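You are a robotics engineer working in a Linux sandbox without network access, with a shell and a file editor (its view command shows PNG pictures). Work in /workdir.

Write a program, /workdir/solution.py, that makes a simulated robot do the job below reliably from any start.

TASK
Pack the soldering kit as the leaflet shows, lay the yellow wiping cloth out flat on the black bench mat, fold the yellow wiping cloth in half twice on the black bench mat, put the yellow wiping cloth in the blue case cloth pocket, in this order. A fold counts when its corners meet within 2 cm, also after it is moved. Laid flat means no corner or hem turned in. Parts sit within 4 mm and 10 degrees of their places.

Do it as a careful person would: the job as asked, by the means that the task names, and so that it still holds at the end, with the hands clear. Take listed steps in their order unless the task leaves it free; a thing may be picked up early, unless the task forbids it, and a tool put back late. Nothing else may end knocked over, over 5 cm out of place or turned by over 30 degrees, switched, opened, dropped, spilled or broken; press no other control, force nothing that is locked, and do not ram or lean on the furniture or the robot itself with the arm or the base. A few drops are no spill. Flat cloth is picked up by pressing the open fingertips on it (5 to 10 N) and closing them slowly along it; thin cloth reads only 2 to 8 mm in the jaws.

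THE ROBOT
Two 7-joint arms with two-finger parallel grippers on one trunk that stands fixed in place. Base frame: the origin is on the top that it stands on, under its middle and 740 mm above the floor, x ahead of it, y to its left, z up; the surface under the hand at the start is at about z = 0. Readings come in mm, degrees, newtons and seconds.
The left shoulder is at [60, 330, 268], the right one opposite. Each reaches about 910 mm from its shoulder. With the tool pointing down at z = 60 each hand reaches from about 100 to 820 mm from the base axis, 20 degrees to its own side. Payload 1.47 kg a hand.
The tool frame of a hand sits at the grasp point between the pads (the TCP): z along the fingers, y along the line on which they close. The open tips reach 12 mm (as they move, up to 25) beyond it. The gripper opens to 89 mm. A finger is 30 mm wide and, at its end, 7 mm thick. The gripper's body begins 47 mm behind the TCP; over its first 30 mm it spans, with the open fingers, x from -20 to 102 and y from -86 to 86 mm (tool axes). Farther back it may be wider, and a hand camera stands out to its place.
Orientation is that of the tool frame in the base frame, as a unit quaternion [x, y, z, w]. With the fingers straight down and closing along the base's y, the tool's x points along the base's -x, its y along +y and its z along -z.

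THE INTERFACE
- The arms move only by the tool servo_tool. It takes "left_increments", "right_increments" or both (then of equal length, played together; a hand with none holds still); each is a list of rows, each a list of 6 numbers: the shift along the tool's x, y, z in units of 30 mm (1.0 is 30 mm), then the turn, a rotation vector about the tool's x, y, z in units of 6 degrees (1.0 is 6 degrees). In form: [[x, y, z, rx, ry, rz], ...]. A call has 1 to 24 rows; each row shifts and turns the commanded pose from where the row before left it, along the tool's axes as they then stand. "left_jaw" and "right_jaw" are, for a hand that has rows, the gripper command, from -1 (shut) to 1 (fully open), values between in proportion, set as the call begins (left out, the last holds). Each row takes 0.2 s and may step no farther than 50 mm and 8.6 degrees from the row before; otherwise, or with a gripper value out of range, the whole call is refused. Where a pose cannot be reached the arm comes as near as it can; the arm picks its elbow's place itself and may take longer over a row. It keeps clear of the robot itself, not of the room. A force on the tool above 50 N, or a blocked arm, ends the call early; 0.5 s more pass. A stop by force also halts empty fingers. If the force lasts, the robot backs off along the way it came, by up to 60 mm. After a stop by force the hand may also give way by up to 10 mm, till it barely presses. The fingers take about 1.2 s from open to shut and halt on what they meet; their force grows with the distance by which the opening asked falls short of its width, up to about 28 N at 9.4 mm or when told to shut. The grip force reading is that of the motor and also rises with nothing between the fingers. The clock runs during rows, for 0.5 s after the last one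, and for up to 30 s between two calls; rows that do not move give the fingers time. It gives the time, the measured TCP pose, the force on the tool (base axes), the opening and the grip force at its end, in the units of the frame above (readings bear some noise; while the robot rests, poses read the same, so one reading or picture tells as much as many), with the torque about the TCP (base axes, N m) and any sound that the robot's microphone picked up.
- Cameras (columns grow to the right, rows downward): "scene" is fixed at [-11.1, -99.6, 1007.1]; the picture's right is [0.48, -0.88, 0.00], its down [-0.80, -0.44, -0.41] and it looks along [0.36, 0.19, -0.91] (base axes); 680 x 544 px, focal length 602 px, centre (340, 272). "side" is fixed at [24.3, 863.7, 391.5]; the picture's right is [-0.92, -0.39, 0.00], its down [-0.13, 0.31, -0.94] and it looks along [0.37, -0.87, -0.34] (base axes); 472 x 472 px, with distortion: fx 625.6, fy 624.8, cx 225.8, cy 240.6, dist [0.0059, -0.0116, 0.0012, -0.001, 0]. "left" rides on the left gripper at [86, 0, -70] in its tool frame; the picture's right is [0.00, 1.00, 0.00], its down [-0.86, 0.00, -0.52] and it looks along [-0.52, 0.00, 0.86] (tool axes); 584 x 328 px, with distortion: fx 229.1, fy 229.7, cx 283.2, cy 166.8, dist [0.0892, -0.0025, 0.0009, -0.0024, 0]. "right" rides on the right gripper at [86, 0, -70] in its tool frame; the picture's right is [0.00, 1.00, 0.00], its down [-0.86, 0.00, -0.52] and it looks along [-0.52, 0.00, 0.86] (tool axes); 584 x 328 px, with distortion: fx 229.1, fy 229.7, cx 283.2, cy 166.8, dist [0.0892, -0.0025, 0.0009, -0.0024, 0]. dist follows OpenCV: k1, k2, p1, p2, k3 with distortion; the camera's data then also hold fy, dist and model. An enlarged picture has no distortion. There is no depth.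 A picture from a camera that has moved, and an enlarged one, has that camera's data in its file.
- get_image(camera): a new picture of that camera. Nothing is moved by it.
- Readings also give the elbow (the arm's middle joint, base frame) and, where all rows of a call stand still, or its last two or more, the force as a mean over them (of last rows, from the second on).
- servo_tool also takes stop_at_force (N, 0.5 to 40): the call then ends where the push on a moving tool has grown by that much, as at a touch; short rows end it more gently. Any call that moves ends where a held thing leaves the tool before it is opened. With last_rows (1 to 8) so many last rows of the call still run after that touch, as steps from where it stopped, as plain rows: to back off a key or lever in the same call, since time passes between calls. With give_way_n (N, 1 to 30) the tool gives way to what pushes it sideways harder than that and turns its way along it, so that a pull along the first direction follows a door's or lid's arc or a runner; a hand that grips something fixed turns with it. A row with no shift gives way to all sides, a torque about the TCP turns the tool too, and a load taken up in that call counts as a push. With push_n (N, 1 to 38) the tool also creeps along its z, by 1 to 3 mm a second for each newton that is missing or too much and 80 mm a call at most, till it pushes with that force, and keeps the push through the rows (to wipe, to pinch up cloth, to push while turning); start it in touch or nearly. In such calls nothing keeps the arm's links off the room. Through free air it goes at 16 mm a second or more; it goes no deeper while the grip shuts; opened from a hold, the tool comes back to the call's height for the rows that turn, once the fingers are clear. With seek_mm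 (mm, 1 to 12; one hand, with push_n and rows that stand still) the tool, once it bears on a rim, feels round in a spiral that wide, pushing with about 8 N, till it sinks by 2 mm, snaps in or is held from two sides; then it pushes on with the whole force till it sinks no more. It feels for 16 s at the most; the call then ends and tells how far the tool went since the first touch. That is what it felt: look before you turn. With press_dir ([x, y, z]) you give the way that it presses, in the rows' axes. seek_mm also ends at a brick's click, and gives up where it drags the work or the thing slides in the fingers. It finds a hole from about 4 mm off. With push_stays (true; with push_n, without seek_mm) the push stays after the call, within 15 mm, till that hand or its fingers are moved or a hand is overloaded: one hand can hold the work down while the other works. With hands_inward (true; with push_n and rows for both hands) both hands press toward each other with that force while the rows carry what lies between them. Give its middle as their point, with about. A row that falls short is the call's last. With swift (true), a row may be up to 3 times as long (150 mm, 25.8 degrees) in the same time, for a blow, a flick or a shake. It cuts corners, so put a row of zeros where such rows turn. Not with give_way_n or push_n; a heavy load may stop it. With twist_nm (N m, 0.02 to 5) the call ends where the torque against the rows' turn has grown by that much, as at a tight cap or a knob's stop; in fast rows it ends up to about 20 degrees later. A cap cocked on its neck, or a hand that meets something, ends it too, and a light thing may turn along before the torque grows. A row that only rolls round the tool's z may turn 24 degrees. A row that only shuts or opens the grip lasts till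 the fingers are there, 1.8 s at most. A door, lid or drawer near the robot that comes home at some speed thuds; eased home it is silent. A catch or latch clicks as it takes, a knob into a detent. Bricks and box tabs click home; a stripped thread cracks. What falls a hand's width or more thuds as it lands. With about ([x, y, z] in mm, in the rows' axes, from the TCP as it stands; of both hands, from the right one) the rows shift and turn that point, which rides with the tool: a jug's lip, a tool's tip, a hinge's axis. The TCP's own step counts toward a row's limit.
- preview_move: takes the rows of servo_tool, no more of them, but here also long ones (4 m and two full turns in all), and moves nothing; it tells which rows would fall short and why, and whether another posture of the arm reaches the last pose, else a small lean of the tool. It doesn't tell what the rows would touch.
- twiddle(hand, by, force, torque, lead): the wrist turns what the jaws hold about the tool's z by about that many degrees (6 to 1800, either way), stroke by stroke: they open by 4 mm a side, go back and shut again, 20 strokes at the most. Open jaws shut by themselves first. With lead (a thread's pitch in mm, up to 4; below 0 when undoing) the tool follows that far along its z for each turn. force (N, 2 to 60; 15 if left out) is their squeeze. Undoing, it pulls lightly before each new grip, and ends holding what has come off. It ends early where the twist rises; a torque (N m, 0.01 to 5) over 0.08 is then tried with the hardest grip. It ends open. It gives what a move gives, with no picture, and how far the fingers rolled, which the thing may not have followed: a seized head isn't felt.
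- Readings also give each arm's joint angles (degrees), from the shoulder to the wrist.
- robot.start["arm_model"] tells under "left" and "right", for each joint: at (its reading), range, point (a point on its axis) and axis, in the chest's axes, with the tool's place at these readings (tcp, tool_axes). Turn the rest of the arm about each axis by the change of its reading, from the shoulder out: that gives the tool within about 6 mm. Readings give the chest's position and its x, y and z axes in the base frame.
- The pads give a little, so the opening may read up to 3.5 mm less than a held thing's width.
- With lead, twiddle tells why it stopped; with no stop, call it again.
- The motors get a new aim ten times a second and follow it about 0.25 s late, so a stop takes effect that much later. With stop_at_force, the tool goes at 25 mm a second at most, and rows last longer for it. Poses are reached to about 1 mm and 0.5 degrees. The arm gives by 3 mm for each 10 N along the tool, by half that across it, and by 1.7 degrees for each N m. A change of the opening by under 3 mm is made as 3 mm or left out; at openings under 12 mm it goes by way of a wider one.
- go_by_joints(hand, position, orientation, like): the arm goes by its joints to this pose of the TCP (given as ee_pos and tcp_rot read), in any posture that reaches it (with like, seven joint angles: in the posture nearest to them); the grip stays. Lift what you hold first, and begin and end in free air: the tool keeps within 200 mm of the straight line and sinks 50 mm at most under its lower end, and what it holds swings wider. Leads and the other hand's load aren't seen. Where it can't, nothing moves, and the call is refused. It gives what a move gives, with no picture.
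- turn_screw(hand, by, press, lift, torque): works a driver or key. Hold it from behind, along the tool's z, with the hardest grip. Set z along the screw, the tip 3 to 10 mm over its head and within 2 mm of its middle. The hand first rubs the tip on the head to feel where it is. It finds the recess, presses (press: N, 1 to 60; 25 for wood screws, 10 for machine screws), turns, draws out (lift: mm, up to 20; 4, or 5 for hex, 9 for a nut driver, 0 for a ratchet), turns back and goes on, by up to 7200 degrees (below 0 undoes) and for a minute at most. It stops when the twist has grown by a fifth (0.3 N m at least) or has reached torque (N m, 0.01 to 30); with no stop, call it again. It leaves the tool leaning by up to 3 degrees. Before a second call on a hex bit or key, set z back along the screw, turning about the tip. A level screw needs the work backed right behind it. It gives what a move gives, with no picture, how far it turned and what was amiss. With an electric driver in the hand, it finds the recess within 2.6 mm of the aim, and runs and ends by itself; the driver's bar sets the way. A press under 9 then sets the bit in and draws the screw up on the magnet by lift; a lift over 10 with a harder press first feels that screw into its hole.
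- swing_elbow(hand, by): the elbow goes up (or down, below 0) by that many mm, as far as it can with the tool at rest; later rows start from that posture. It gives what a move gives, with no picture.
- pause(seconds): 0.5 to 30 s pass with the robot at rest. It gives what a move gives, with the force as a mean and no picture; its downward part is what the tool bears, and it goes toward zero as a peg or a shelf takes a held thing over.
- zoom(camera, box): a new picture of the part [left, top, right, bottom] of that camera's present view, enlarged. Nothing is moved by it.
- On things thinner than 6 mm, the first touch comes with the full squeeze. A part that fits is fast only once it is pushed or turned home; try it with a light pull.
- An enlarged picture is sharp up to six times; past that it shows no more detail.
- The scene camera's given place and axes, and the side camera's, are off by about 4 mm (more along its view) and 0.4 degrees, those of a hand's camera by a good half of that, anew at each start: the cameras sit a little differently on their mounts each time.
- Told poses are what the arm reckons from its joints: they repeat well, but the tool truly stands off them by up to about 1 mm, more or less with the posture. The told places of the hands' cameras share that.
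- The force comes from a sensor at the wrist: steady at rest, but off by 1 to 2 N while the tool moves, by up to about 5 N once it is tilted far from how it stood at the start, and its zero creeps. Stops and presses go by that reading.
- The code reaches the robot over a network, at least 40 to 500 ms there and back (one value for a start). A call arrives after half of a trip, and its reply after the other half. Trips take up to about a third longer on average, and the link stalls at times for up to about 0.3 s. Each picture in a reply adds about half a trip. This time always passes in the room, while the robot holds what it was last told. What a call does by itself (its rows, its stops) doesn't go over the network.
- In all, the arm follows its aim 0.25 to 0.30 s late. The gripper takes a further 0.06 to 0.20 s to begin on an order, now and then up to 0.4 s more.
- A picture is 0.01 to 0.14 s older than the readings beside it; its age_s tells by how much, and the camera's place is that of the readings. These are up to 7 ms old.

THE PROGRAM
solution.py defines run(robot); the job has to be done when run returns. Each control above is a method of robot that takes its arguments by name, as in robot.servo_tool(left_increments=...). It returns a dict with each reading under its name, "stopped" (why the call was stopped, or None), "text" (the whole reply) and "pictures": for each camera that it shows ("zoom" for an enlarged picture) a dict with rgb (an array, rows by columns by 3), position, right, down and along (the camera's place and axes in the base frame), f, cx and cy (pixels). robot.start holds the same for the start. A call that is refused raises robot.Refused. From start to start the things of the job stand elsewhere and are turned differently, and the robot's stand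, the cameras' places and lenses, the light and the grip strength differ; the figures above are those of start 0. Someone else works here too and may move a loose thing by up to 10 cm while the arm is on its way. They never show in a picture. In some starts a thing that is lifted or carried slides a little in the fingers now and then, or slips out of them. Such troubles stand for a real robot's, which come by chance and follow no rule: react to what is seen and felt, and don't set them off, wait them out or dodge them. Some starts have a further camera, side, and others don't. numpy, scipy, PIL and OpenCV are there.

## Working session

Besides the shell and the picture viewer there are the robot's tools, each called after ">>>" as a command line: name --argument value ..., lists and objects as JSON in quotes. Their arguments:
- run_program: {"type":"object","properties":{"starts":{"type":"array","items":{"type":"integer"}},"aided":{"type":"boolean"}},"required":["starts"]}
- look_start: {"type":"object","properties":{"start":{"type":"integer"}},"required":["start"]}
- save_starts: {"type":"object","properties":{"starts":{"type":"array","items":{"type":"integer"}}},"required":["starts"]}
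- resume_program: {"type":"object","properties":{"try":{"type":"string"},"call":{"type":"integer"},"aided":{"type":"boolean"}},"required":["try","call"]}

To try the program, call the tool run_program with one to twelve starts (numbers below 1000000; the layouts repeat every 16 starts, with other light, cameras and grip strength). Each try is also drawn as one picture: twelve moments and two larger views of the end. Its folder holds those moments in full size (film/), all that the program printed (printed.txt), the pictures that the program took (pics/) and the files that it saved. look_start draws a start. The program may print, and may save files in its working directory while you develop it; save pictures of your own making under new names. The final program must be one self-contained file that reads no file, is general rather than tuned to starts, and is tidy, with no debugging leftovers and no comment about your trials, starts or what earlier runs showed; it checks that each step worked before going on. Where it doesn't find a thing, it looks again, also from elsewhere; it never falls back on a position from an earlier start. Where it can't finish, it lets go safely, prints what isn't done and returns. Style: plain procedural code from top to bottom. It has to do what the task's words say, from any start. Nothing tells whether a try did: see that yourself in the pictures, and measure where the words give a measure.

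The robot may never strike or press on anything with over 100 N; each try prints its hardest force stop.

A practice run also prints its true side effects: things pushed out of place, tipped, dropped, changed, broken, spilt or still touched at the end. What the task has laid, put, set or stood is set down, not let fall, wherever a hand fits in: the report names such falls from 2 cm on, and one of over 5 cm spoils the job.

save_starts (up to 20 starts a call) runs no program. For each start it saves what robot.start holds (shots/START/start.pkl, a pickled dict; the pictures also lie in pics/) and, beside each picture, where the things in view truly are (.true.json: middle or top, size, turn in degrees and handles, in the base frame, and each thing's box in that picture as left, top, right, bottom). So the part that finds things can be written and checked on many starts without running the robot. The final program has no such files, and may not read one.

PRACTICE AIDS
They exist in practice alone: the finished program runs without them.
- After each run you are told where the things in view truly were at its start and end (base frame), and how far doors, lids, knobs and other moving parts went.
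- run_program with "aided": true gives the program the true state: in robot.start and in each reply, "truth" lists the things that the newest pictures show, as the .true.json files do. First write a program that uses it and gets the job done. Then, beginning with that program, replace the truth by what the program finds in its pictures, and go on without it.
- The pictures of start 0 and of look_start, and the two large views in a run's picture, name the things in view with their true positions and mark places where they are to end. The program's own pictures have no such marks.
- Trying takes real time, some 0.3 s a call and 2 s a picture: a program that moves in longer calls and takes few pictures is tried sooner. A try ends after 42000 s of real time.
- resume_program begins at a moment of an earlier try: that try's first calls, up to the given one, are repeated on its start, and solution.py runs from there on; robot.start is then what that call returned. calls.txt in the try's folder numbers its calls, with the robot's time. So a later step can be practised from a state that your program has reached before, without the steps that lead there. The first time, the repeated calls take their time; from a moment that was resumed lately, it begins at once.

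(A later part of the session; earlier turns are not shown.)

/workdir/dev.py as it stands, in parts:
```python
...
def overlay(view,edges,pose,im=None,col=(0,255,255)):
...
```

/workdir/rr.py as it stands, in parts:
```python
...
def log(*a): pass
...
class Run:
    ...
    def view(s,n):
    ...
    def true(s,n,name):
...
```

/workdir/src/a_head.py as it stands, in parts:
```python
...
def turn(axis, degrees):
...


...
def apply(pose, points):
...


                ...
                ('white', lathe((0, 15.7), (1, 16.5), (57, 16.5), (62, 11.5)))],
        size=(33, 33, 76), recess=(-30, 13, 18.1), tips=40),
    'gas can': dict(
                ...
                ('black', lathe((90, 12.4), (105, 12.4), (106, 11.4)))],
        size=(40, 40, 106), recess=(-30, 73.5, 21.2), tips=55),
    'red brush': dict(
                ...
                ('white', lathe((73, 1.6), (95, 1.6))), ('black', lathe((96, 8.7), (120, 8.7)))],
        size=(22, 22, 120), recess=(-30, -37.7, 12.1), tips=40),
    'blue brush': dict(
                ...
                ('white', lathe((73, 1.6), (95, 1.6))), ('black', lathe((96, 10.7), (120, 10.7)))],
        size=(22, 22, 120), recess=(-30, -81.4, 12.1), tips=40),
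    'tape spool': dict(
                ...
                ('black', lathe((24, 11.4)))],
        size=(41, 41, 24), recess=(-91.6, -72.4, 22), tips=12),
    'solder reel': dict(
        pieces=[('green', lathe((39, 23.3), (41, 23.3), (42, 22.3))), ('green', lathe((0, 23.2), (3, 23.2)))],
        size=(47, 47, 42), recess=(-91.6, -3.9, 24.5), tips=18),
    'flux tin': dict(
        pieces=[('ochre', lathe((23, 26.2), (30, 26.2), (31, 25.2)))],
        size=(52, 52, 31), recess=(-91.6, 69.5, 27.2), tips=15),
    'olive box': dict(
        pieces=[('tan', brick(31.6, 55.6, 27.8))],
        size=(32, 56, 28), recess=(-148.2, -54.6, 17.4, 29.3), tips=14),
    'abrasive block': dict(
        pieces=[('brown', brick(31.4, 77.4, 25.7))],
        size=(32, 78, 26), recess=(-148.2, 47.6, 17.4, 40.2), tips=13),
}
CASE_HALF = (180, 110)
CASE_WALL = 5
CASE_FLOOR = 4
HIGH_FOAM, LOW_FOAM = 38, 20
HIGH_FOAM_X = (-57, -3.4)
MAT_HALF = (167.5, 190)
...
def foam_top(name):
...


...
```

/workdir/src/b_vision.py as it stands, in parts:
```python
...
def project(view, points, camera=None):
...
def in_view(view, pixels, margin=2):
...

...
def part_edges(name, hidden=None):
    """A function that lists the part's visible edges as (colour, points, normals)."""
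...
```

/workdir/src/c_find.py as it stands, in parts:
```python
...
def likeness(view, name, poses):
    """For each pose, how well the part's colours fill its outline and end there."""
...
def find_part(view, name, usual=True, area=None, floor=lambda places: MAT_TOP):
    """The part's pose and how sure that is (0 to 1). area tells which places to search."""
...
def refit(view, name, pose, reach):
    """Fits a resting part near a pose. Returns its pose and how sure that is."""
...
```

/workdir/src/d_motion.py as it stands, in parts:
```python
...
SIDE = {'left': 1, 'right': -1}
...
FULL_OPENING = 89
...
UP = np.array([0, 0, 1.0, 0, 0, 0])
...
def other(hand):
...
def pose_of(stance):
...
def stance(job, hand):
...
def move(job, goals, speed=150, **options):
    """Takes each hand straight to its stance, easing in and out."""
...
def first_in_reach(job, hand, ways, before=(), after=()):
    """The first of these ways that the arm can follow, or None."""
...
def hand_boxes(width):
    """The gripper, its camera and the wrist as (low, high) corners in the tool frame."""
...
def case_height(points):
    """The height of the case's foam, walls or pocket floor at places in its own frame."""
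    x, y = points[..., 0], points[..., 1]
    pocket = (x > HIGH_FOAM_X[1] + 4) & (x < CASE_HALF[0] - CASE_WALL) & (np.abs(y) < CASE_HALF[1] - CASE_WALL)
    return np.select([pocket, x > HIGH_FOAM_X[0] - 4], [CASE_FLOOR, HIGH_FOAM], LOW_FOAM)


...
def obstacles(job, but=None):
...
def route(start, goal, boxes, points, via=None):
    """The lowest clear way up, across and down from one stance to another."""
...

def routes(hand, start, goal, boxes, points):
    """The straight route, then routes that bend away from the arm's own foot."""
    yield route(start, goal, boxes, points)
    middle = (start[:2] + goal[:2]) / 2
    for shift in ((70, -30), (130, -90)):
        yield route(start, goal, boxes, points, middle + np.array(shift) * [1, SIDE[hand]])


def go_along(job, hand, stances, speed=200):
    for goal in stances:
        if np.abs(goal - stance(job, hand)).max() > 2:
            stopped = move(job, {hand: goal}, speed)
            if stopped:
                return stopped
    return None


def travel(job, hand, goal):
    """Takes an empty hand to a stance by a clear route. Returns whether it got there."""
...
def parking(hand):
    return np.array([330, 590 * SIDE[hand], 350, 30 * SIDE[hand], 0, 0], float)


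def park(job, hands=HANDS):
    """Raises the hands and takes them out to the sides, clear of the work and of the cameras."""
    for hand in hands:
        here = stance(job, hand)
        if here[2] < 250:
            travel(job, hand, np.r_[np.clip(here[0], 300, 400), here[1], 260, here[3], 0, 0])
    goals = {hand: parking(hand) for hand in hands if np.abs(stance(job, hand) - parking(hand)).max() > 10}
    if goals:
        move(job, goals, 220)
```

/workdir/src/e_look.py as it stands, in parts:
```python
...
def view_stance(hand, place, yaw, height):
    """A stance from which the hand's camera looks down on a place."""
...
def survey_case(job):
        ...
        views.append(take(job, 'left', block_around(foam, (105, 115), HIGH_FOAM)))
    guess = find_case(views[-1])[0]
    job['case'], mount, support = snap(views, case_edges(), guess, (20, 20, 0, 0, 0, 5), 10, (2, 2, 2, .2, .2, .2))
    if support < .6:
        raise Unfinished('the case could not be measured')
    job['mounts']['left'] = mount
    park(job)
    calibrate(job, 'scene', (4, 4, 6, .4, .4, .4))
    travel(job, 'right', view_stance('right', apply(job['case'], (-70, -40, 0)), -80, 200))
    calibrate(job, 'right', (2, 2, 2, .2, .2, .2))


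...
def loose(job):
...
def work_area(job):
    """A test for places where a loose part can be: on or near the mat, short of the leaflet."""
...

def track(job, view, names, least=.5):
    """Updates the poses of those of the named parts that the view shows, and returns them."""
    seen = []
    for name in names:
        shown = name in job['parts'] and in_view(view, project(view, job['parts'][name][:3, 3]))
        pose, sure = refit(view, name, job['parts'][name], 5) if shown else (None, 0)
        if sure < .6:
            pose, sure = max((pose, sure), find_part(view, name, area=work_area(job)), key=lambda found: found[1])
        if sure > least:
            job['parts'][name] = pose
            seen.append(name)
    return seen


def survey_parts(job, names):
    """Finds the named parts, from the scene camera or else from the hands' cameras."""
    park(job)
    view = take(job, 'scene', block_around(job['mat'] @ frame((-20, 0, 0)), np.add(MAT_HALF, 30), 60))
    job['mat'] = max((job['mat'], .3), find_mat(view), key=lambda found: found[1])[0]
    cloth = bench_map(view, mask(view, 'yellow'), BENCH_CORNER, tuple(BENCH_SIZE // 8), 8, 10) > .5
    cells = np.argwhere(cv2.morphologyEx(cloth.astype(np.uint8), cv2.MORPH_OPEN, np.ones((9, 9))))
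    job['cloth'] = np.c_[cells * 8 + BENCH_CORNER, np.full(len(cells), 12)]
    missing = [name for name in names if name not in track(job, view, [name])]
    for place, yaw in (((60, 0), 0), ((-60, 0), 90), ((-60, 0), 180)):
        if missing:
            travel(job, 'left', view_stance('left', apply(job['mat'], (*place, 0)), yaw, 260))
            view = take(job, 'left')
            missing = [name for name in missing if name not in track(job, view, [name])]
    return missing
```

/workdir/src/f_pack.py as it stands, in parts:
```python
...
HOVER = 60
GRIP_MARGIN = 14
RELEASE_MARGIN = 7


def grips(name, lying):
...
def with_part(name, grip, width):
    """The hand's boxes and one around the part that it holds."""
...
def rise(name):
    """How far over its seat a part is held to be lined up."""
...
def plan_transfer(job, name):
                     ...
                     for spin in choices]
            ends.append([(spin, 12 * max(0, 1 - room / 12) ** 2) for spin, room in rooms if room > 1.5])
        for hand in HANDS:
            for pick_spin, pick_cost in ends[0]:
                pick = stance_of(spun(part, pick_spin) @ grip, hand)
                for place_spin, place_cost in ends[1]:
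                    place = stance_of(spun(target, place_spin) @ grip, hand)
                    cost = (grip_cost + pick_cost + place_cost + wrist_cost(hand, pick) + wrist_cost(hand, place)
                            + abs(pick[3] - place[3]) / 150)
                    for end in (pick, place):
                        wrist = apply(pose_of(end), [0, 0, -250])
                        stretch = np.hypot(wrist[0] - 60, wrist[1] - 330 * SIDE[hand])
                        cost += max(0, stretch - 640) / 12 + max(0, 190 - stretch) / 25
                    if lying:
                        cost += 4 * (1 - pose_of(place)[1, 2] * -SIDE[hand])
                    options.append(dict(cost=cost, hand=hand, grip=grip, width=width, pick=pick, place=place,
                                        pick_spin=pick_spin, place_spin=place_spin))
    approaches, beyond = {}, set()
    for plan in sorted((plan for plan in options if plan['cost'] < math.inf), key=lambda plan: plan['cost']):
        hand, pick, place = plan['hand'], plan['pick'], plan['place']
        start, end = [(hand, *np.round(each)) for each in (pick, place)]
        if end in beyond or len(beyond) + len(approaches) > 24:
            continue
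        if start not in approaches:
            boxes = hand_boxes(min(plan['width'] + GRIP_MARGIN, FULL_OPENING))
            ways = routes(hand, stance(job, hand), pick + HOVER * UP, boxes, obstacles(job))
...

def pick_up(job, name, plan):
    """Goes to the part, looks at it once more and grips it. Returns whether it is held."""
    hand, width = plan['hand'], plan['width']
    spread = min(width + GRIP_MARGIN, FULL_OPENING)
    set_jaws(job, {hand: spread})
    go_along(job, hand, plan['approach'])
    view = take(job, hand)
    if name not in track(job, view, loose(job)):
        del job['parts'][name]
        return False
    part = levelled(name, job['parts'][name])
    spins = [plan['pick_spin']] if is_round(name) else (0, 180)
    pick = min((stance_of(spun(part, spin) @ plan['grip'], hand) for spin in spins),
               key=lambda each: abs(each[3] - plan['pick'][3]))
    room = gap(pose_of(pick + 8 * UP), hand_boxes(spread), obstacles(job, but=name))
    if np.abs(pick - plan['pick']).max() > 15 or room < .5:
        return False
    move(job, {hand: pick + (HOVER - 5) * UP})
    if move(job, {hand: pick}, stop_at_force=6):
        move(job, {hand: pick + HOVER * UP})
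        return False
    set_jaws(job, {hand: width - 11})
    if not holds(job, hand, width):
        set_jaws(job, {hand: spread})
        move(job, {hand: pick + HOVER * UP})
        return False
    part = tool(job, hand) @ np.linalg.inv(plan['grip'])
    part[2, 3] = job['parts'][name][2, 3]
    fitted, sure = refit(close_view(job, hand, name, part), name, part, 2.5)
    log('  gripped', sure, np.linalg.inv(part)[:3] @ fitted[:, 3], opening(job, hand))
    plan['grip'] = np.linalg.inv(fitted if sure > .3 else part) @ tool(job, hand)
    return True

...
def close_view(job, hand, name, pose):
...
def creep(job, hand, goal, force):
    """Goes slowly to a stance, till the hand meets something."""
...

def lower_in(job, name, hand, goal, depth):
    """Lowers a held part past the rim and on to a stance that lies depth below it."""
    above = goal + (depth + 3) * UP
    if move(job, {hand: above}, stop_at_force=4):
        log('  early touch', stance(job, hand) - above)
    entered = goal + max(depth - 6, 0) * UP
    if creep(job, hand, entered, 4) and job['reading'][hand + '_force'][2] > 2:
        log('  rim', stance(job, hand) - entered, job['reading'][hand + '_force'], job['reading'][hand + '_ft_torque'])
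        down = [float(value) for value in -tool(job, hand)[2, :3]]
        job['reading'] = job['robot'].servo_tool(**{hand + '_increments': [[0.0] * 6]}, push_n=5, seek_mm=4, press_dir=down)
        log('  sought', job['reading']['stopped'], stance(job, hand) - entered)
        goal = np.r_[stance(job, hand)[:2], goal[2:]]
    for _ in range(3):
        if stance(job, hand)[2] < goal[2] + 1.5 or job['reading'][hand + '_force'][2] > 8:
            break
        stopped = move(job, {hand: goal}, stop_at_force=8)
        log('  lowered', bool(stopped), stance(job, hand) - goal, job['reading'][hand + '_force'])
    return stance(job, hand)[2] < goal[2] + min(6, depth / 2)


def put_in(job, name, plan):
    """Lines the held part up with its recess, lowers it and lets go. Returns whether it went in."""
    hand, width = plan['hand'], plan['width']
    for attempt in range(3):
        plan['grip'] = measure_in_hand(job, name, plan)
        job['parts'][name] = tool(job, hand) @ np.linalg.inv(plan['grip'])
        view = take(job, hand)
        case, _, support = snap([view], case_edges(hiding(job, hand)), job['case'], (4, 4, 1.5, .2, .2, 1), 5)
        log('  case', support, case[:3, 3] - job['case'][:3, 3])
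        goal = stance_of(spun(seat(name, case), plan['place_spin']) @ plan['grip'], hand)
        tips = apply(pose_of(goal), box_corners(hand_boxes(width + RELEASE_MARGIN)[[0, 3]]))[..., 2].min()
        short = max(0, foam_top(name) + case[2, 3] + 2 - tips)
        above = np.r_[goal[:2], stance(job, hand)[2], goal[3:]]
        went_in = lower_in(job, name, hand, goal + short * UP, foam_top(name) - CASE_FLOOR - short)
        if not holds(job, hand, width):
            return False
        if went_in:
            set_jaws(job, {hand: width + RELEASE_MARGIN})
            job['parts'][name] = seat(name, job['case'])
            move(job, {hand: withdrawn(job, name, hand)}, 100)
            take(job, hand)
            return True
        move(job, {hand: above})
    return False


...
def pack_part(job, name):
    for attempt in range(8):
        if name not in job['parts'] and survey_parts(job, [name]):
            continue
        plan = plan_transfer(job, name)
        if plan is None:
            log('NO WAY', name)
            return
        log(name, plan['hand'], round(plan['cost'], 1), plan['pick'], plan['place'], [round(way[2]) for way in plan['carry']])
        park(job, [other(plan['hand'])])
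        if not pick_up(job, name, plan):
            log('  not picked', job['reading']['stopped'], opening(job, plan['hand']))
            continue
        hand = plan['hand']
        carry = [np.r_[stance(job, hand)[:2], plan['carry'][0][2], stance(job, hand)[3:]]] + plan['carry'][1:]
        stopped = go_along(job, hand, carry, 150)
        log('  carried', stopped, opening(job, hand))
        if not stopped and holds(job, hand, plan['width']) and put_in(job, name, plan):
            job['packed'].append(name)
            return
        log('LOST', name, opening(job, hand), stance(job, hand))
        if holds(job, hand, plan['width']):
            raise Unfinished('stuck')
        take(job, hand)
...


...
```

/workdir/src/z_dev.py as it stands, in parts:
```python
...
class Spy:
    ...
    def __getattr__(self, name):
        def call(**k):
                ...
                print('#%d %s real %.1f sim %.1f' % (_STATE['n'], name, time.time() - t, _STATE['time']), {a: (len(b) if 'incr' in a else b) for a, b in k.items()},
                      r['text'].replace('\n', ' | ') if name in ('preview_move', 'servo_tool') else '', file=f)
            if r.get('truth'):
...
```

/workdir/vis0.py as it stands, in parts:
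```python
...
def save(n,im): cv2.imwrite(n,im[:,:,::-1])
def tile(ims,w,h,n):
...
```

View /workdir/v/a.png

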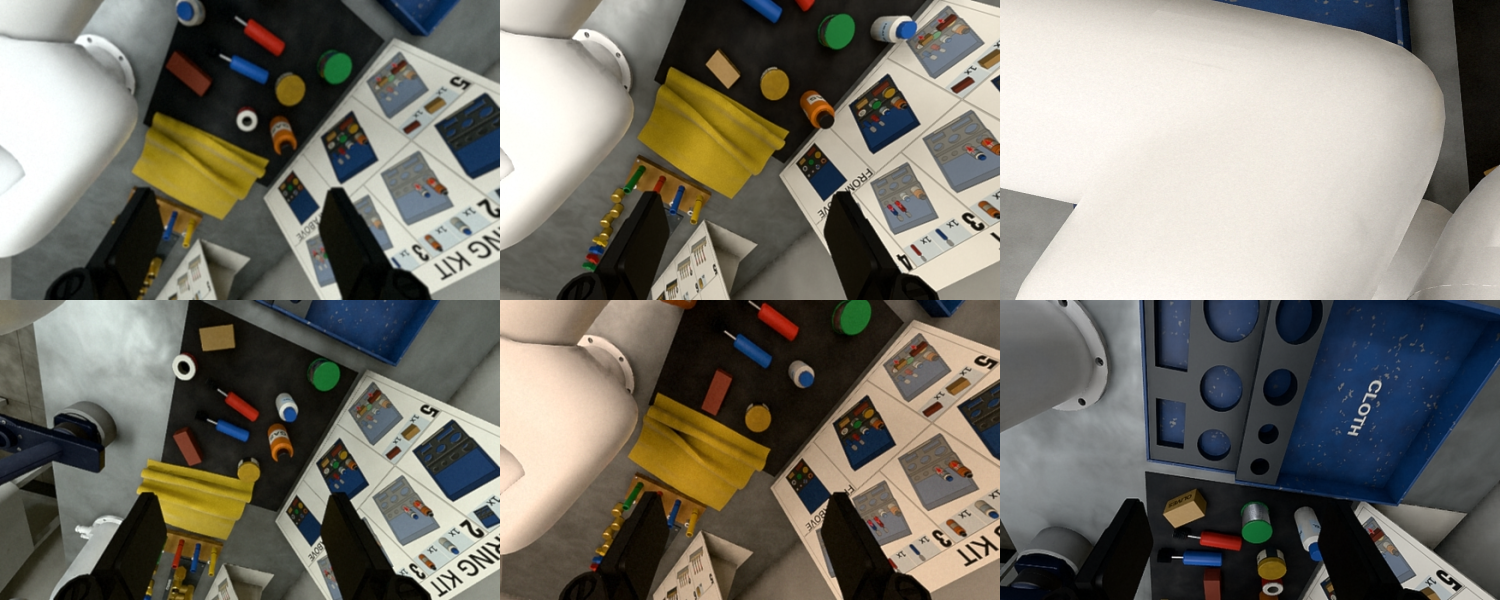

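```bash
cd /workdir && cat > ed.py <<'E'
def sub(f,a,b,n=1):
    f='/workdir/src/'+f; s=open(f).read(); assert a in s,(f,a); open(f,'w').write(s.replace(a,b) if n==0 else s.replace(a,b,n))
def between(f,a,b,new):
    f='/workdir/src/'+f; s=open(f).read(); i=s.index(a); j=s.index(b,i) if b else len(s); open(f,'w').write(s[:i]+new+s[j:])
E
python3 - <<'E'
from ed import *
for a,b in [("(-30, 13, 18.1)","(-30.2, 12.9, 18.2)"),("(-30, 73.5, 21.2)","(-30.2, 73.9, 21.3)"),("(-30, -37.7, 12.1)","(-30.2, -38.1, 12.2)"),("(-30, -81.4, 12.1)","(-30.2, -82, 12.2)"),
 ("(-91.6, -72.4, 22)","(-92.2, -73, 22.1)"),("(-91.6, -3.9, 24.5)","(-92.2, -4.1, 24.7)"),("(-91.6, 69.5, 27.2)","(-92.2, 69.8, 27.4)"),
 ("(-148.2, -54.6, 17.4, 29.3)","(-149.1, -55, 17.5, 29.5)"),("(-148.2, 47.6, 17.4, 40.2)","(-149.1, 47.8, 17.5, 40.5)"),
 ("CASE_WALL = 5","CASE_WALL = 4\nCASE_RIM = 38"),("HIGH_FOAM, LOW_FOAM = 38, 20","HIGH_FOAM, LOW_FOAM = 36, 18"),("(-57, -3.4)","(-57.4, -3.4)")]:
    sub('a_head.py',a,b)
sub('d_motion.py',"[CASE_FLOOR, HIGH_FOAM], LOW_FOAM)","[CASE_FLOOR, CASE_RIM], LOW_FOAM + CASE_RIM - HIGH_FOAM)")
sub('d_motion.py',"UP = np","REST_JOINTS = [33, -42, -52, 112, -32, 96, -163]\nUP = np")
between('d_motion.py',"def routes(","\n\ndef go_along",'''def routes(hand, start, goal, boxes, points, vias=()):
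    """Routes in order of preference: low and short ones first, then ones that bend away from the arm's foot."""
    def cost(way):
        return way[0][2] + .2 * np.linalg.norm(np.diff(np.array(way)[:, :2], axis=0), axis=1).sum()
    yield from sorted((route(start, goal, boxes, points, via) for via in (None, *vias)), key=cost)[:2]
    middle = (start[:2] + goal[:2]) / 2
    for shift in ((70, -30), (130, -90)):
        yield route(start, goal, boxes, points, middle + np.array(shift) * [1, SIDE[hand]])
''')
sub('d_motion.py',"590 * SIDE[hand], 350,","590 * SIDE[hand], 370,")
sub('d_motion.py',"""        move(job, goals, 220)
""","""        move(job, goals, 220)
    for hand in hands:
        if np.abs(np.subtract(job['reading'][hand + '_joint angles'], REST_JOINTS)).max() > 40:
            rest = pose_of(parking(hand))
            log('  rewinding', hand, job['reading'][hand + '_joint angles'])
            try:
                job['reading'] = job['robot'].go_by_joints(
                    hand=hand, position=rest[:3, 3].tolist(), like=REST_JOINTS,
                    orientation=Rotation.from_matrix(rest[:3, :3]).as_quat().tolist())
            except job['robot'].Refused as refusal:
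                log('  refused', refusal)
                continue
""")
sub('e_look.py',"""    travel(job, 'right', view_stance('right', apply(job['case'], (-70, -40, 0)), -80, 200))
""","""    travel(job, 'right', (*apply(job['case'], (-50, -150, 170)), -90, 45, 0))
""")
between('e_look.py',"def track(","\n\ndef survey_parts",'''def track(job, view, name, area=None, least=.5):
    """Updates a part's pose from a view. Returns whether the view shows the part."""
    shown = name in job['parts'] and in_view(view, project(view, job['parts'][name][:3, 3]))
    pose, sure = refit(view, name, job['parts'][name], 5) if shown else (None, 0)
    if sure < .6:
        pose, sure = max((pose, sure), find_part(view, name, area=area or work_area(job)), key=lambda found: found[1])
    if sure > least:
        job['parts'][name] = pose
    return sure > least
''')
sub('e_look.py',"if name not in track(job, view, [name])]","if not track(job, view, name)]",0)
between('f_pack.py',"    approaches, beyond = {}, set()","\n\ndef pick_up",'''    options = sorted((plan for plan in options if plan['cost'] < math.inf), key=lambda plan: plan['cost'])
    for hand in dict.fromkeys(plan['hand'] for plan in options):
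        park(job, [other(hand)])
        plan = first_workable(job, name, [plan for plan in options if plan['hand'] == hand])
        if plan:
            return {**plan, 'lying': lying}
    return None


def first_workable(job, name, options):
    """The first of one hand's options that its arm can carry out, with its routes."""
    approaches, beyond = {}, set()
    vias = apply(job['case'], [(x, -CASE_HALF[1] - 45, 0) for x in (-140, 60)])[:, :2]
    for plan in options:
        hand, pick, place = plan['hand'], plan['pick'], plan['place']
        start, end = [tuple(np.round(each)) for each in (pick, place)]
        if end in beyond or len(beyond) + len(approaches) > 12:
            continue
        if start not in approaches:
            boxes = hand_boxes(min(plan['width'] + GRIP_MARGIN, FULL_OPENING))
            ways = routes(hand, stance(job, hand), pick + HOVER * UP, boxes, obstacles(job))
            approaches[start] = first_in_reach(job, hand, ways, after=[pick])
        if approaches[start]:
            boxes = with_part(name, plan['grip'], plan['width'])
            ways = routes(hand, pick, place + rise(name) * UP, boxes, obstacles(job, but=name), vias)
            carry = first_in_reach(job, hand, ways, [*approaches[start], pick], [place])
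            if carry:
                return {**plan, 'approach': approaches[start], 'carry': carry}
            beyond.add(end)
    return None
''')
sub('f_pack.py',"""                            + abs(pick[3] - place[3]) / 150)""","""                            + abs(pick[3] - place[3]) / 150 + (stance(job, hand)[2] > 350))""")
sub('f_pack.py',"""    if name not in track(job, view, loose(job)):
        del job['parts'][name]
        return False
""","""    if not track(job, view, name):
        del job['parts'][name]
        return False
    for each in loose(job):
        if each != name:
            track(job, view, each, lambda places: np.linalg.norm(places[:, :2] - plan['pick'][:2], axis=1) < 130)
""")
sub('f_pack.py',"""    move(job, {hand: pick + (HOVER - 5) * UP})
    if move(job, {hand: pick}, stop_at_force=6):
        move(job, {hand: pick + HOVER * UP})
        return False
""","""    move(job, {hand: pick + (HOVER - 5) * UP})
    stopped = move(job, {hand: pick}, stop_at_force=6)
    there, sure = refit(close_view(job, hand, name, part), name, part, 5)
    log('  before grip', bool(stopped), sure, (there - part)[:3, 3])
    if stopped or sure < .2 or np.linalg.norm((there - part)[:3, 3]) > 4:
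        move(job, {hand: pick + HOVER * UP})
        return False
""")
between('f_pack.py',"def lower_in(","\n\ndef put_in",'''def lower_in(job, hand, goal, depth, offsets):
    """Feels for the recess at these offsets from a stance that lies depth below its rim, and goes in."""
    for offset in offsets:
        aim = goal + np.r_[turn('z', goal[3])[:2, :2] @ offset, 0, 0, 0, 0]
        move(job, {hand: aim + (depth + 5) * UP}, 60)
        if not creep(job, hand, aim + max(depth - 6, 0) * UP, 3):
            stopped = move(job, {hand: aim}, stop_at_force=7)
            log('  lowered', offset, bool(stopped), stance(job, hand) - aim, job['reading'][hand + '_force'])
            if stance(job, hand)[2] < aim[2] + depth / 4:
                return True
        log('  rim', offset, stance(job, hand) - aim - depth * UP, job['reading'][hand + '_force'], job['reading'][hand + '_ft_torque'])
        move(job, {hand: np.r_[stance(job, hand)[:2], aim[2] + depth + 5, aim[3:]]}, 60)
    return False
''')
sub('f_pack.py',"""    for attempt in range(3):
        plan['grip'] = measure""","""    for offsets in PROBES:
        plan['grip'] = measure""")
sub('f_pack.py',"RELEASE_MARGIN = 7\n","""RELEASE_MARGIN = 7
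PROBES = ([(0, 0), (1.6, 0), (-1.6, 0)], [(0, 0), (0, 1.5), (0, -1.5)], [(0, 0), (3.2, 0), (-3.2, 0)])
""")
sub('f_pack.py',"lower_in(job, name, hand, goal + short * UP, foam_top(name) - CASE_FLOOR - short)","lower_in(job, hand, goal + short * UP, foam_top(name) - CASE_FLOOR - short, offsets)")
sub('f_pack.py',"case[2, 3] + 2 - tips","case[2, 3] + 3 - tips")
sub('f_pack.py',"        park(job, [other(plan['hand'])])\n","")
sub('z_dev.py',"name in ('preview_move', 'servo_tool')","name not in ('get_image', 'zoom')")
E
./build.sh; python3 - <<'E'
from rr import *
r5=Run('009_start5')
ims=[]
for n in list(r5.pics)[5:9]:
    v=r5.view(n); t=r5.true(n,'gas can'); print(n,r5.pics[n], t is not None and refit(v,'gas can',t,5)[1], t is not None and likeness(v,'gas can',t[None]))
    im=overlay(v,part_edges('gas can'),t) if t is not None else v['rgb'].astype(np.uint8)
    ims.append(im)
save('v/a.png',tile(ims,800,500,2))
E
```

```text
17 ('right', 'runs/009_start5/pics/021_zoom') 0.0 [0.]
19 ('scene', 'runs/009_start5/pics/023_zoom') 0.34271495995210044 [0.51]
22 ('left', 'runs/009_start5/pics/028_left') 0.0 [0.]
25 ('left', 'runs/009_start5/pics/031_left') 0.0 [0.]
```

View /workdir/v/a.png

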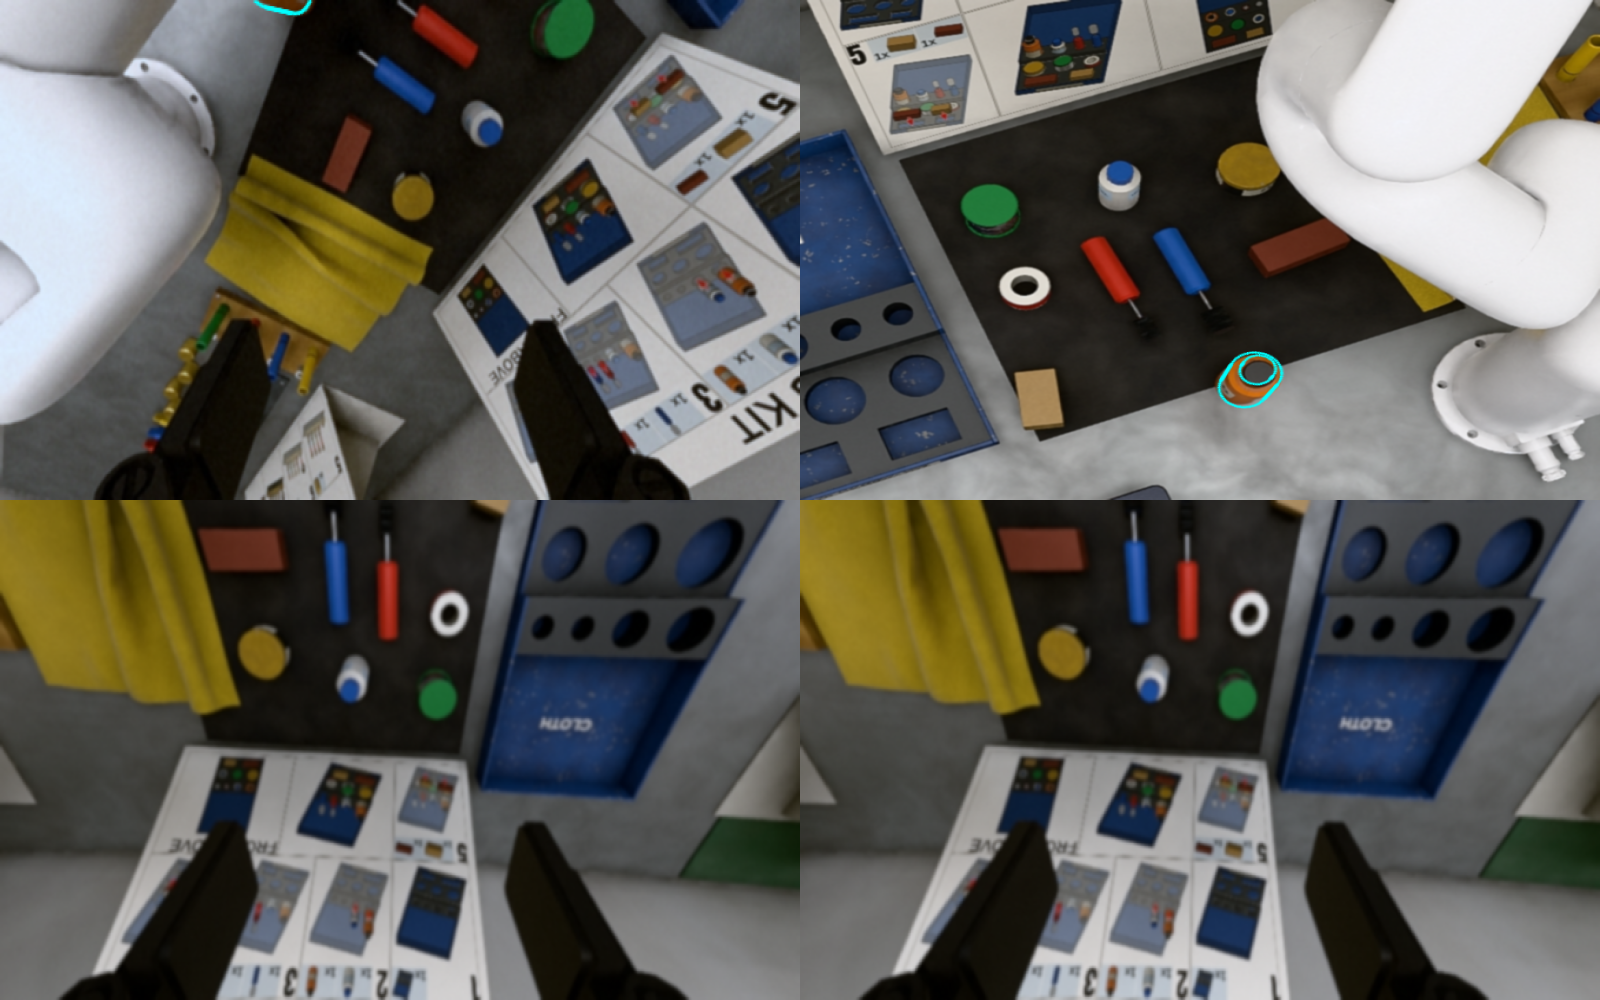

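```bash
cd /workdir && ls && wc -l src/* && cat build.sh
```

```text
build.sh
col.py
dev.py
e1.py
ed.py
exp.py
fitcase.py
lib0.py
pics
rr.py
runs
shots
solution.py
sp.py
src
start0
t1.py
t10.py
t2.py
t3.py
t4.py
t5.py
t6.py
t7.py
t8.py
t9.py
truth.py
v
vis0.py
  129 src/a_head.py
  229 src/b_vision.py
  132 src/c_find.py
  236 src/d_motion.py
  116 src/e_look.py
  275 src/f_pack.py
   23 src/y_run.py
   31 src/z_dev.py
 1171 total
#!/bin/sh
# build.sh [extra file]: development build (with logging); the final one leaves out z_dev
cd /workdir; cat src/[a-z]_*.py $1 > solution.py; python3 -c "import solution"
```

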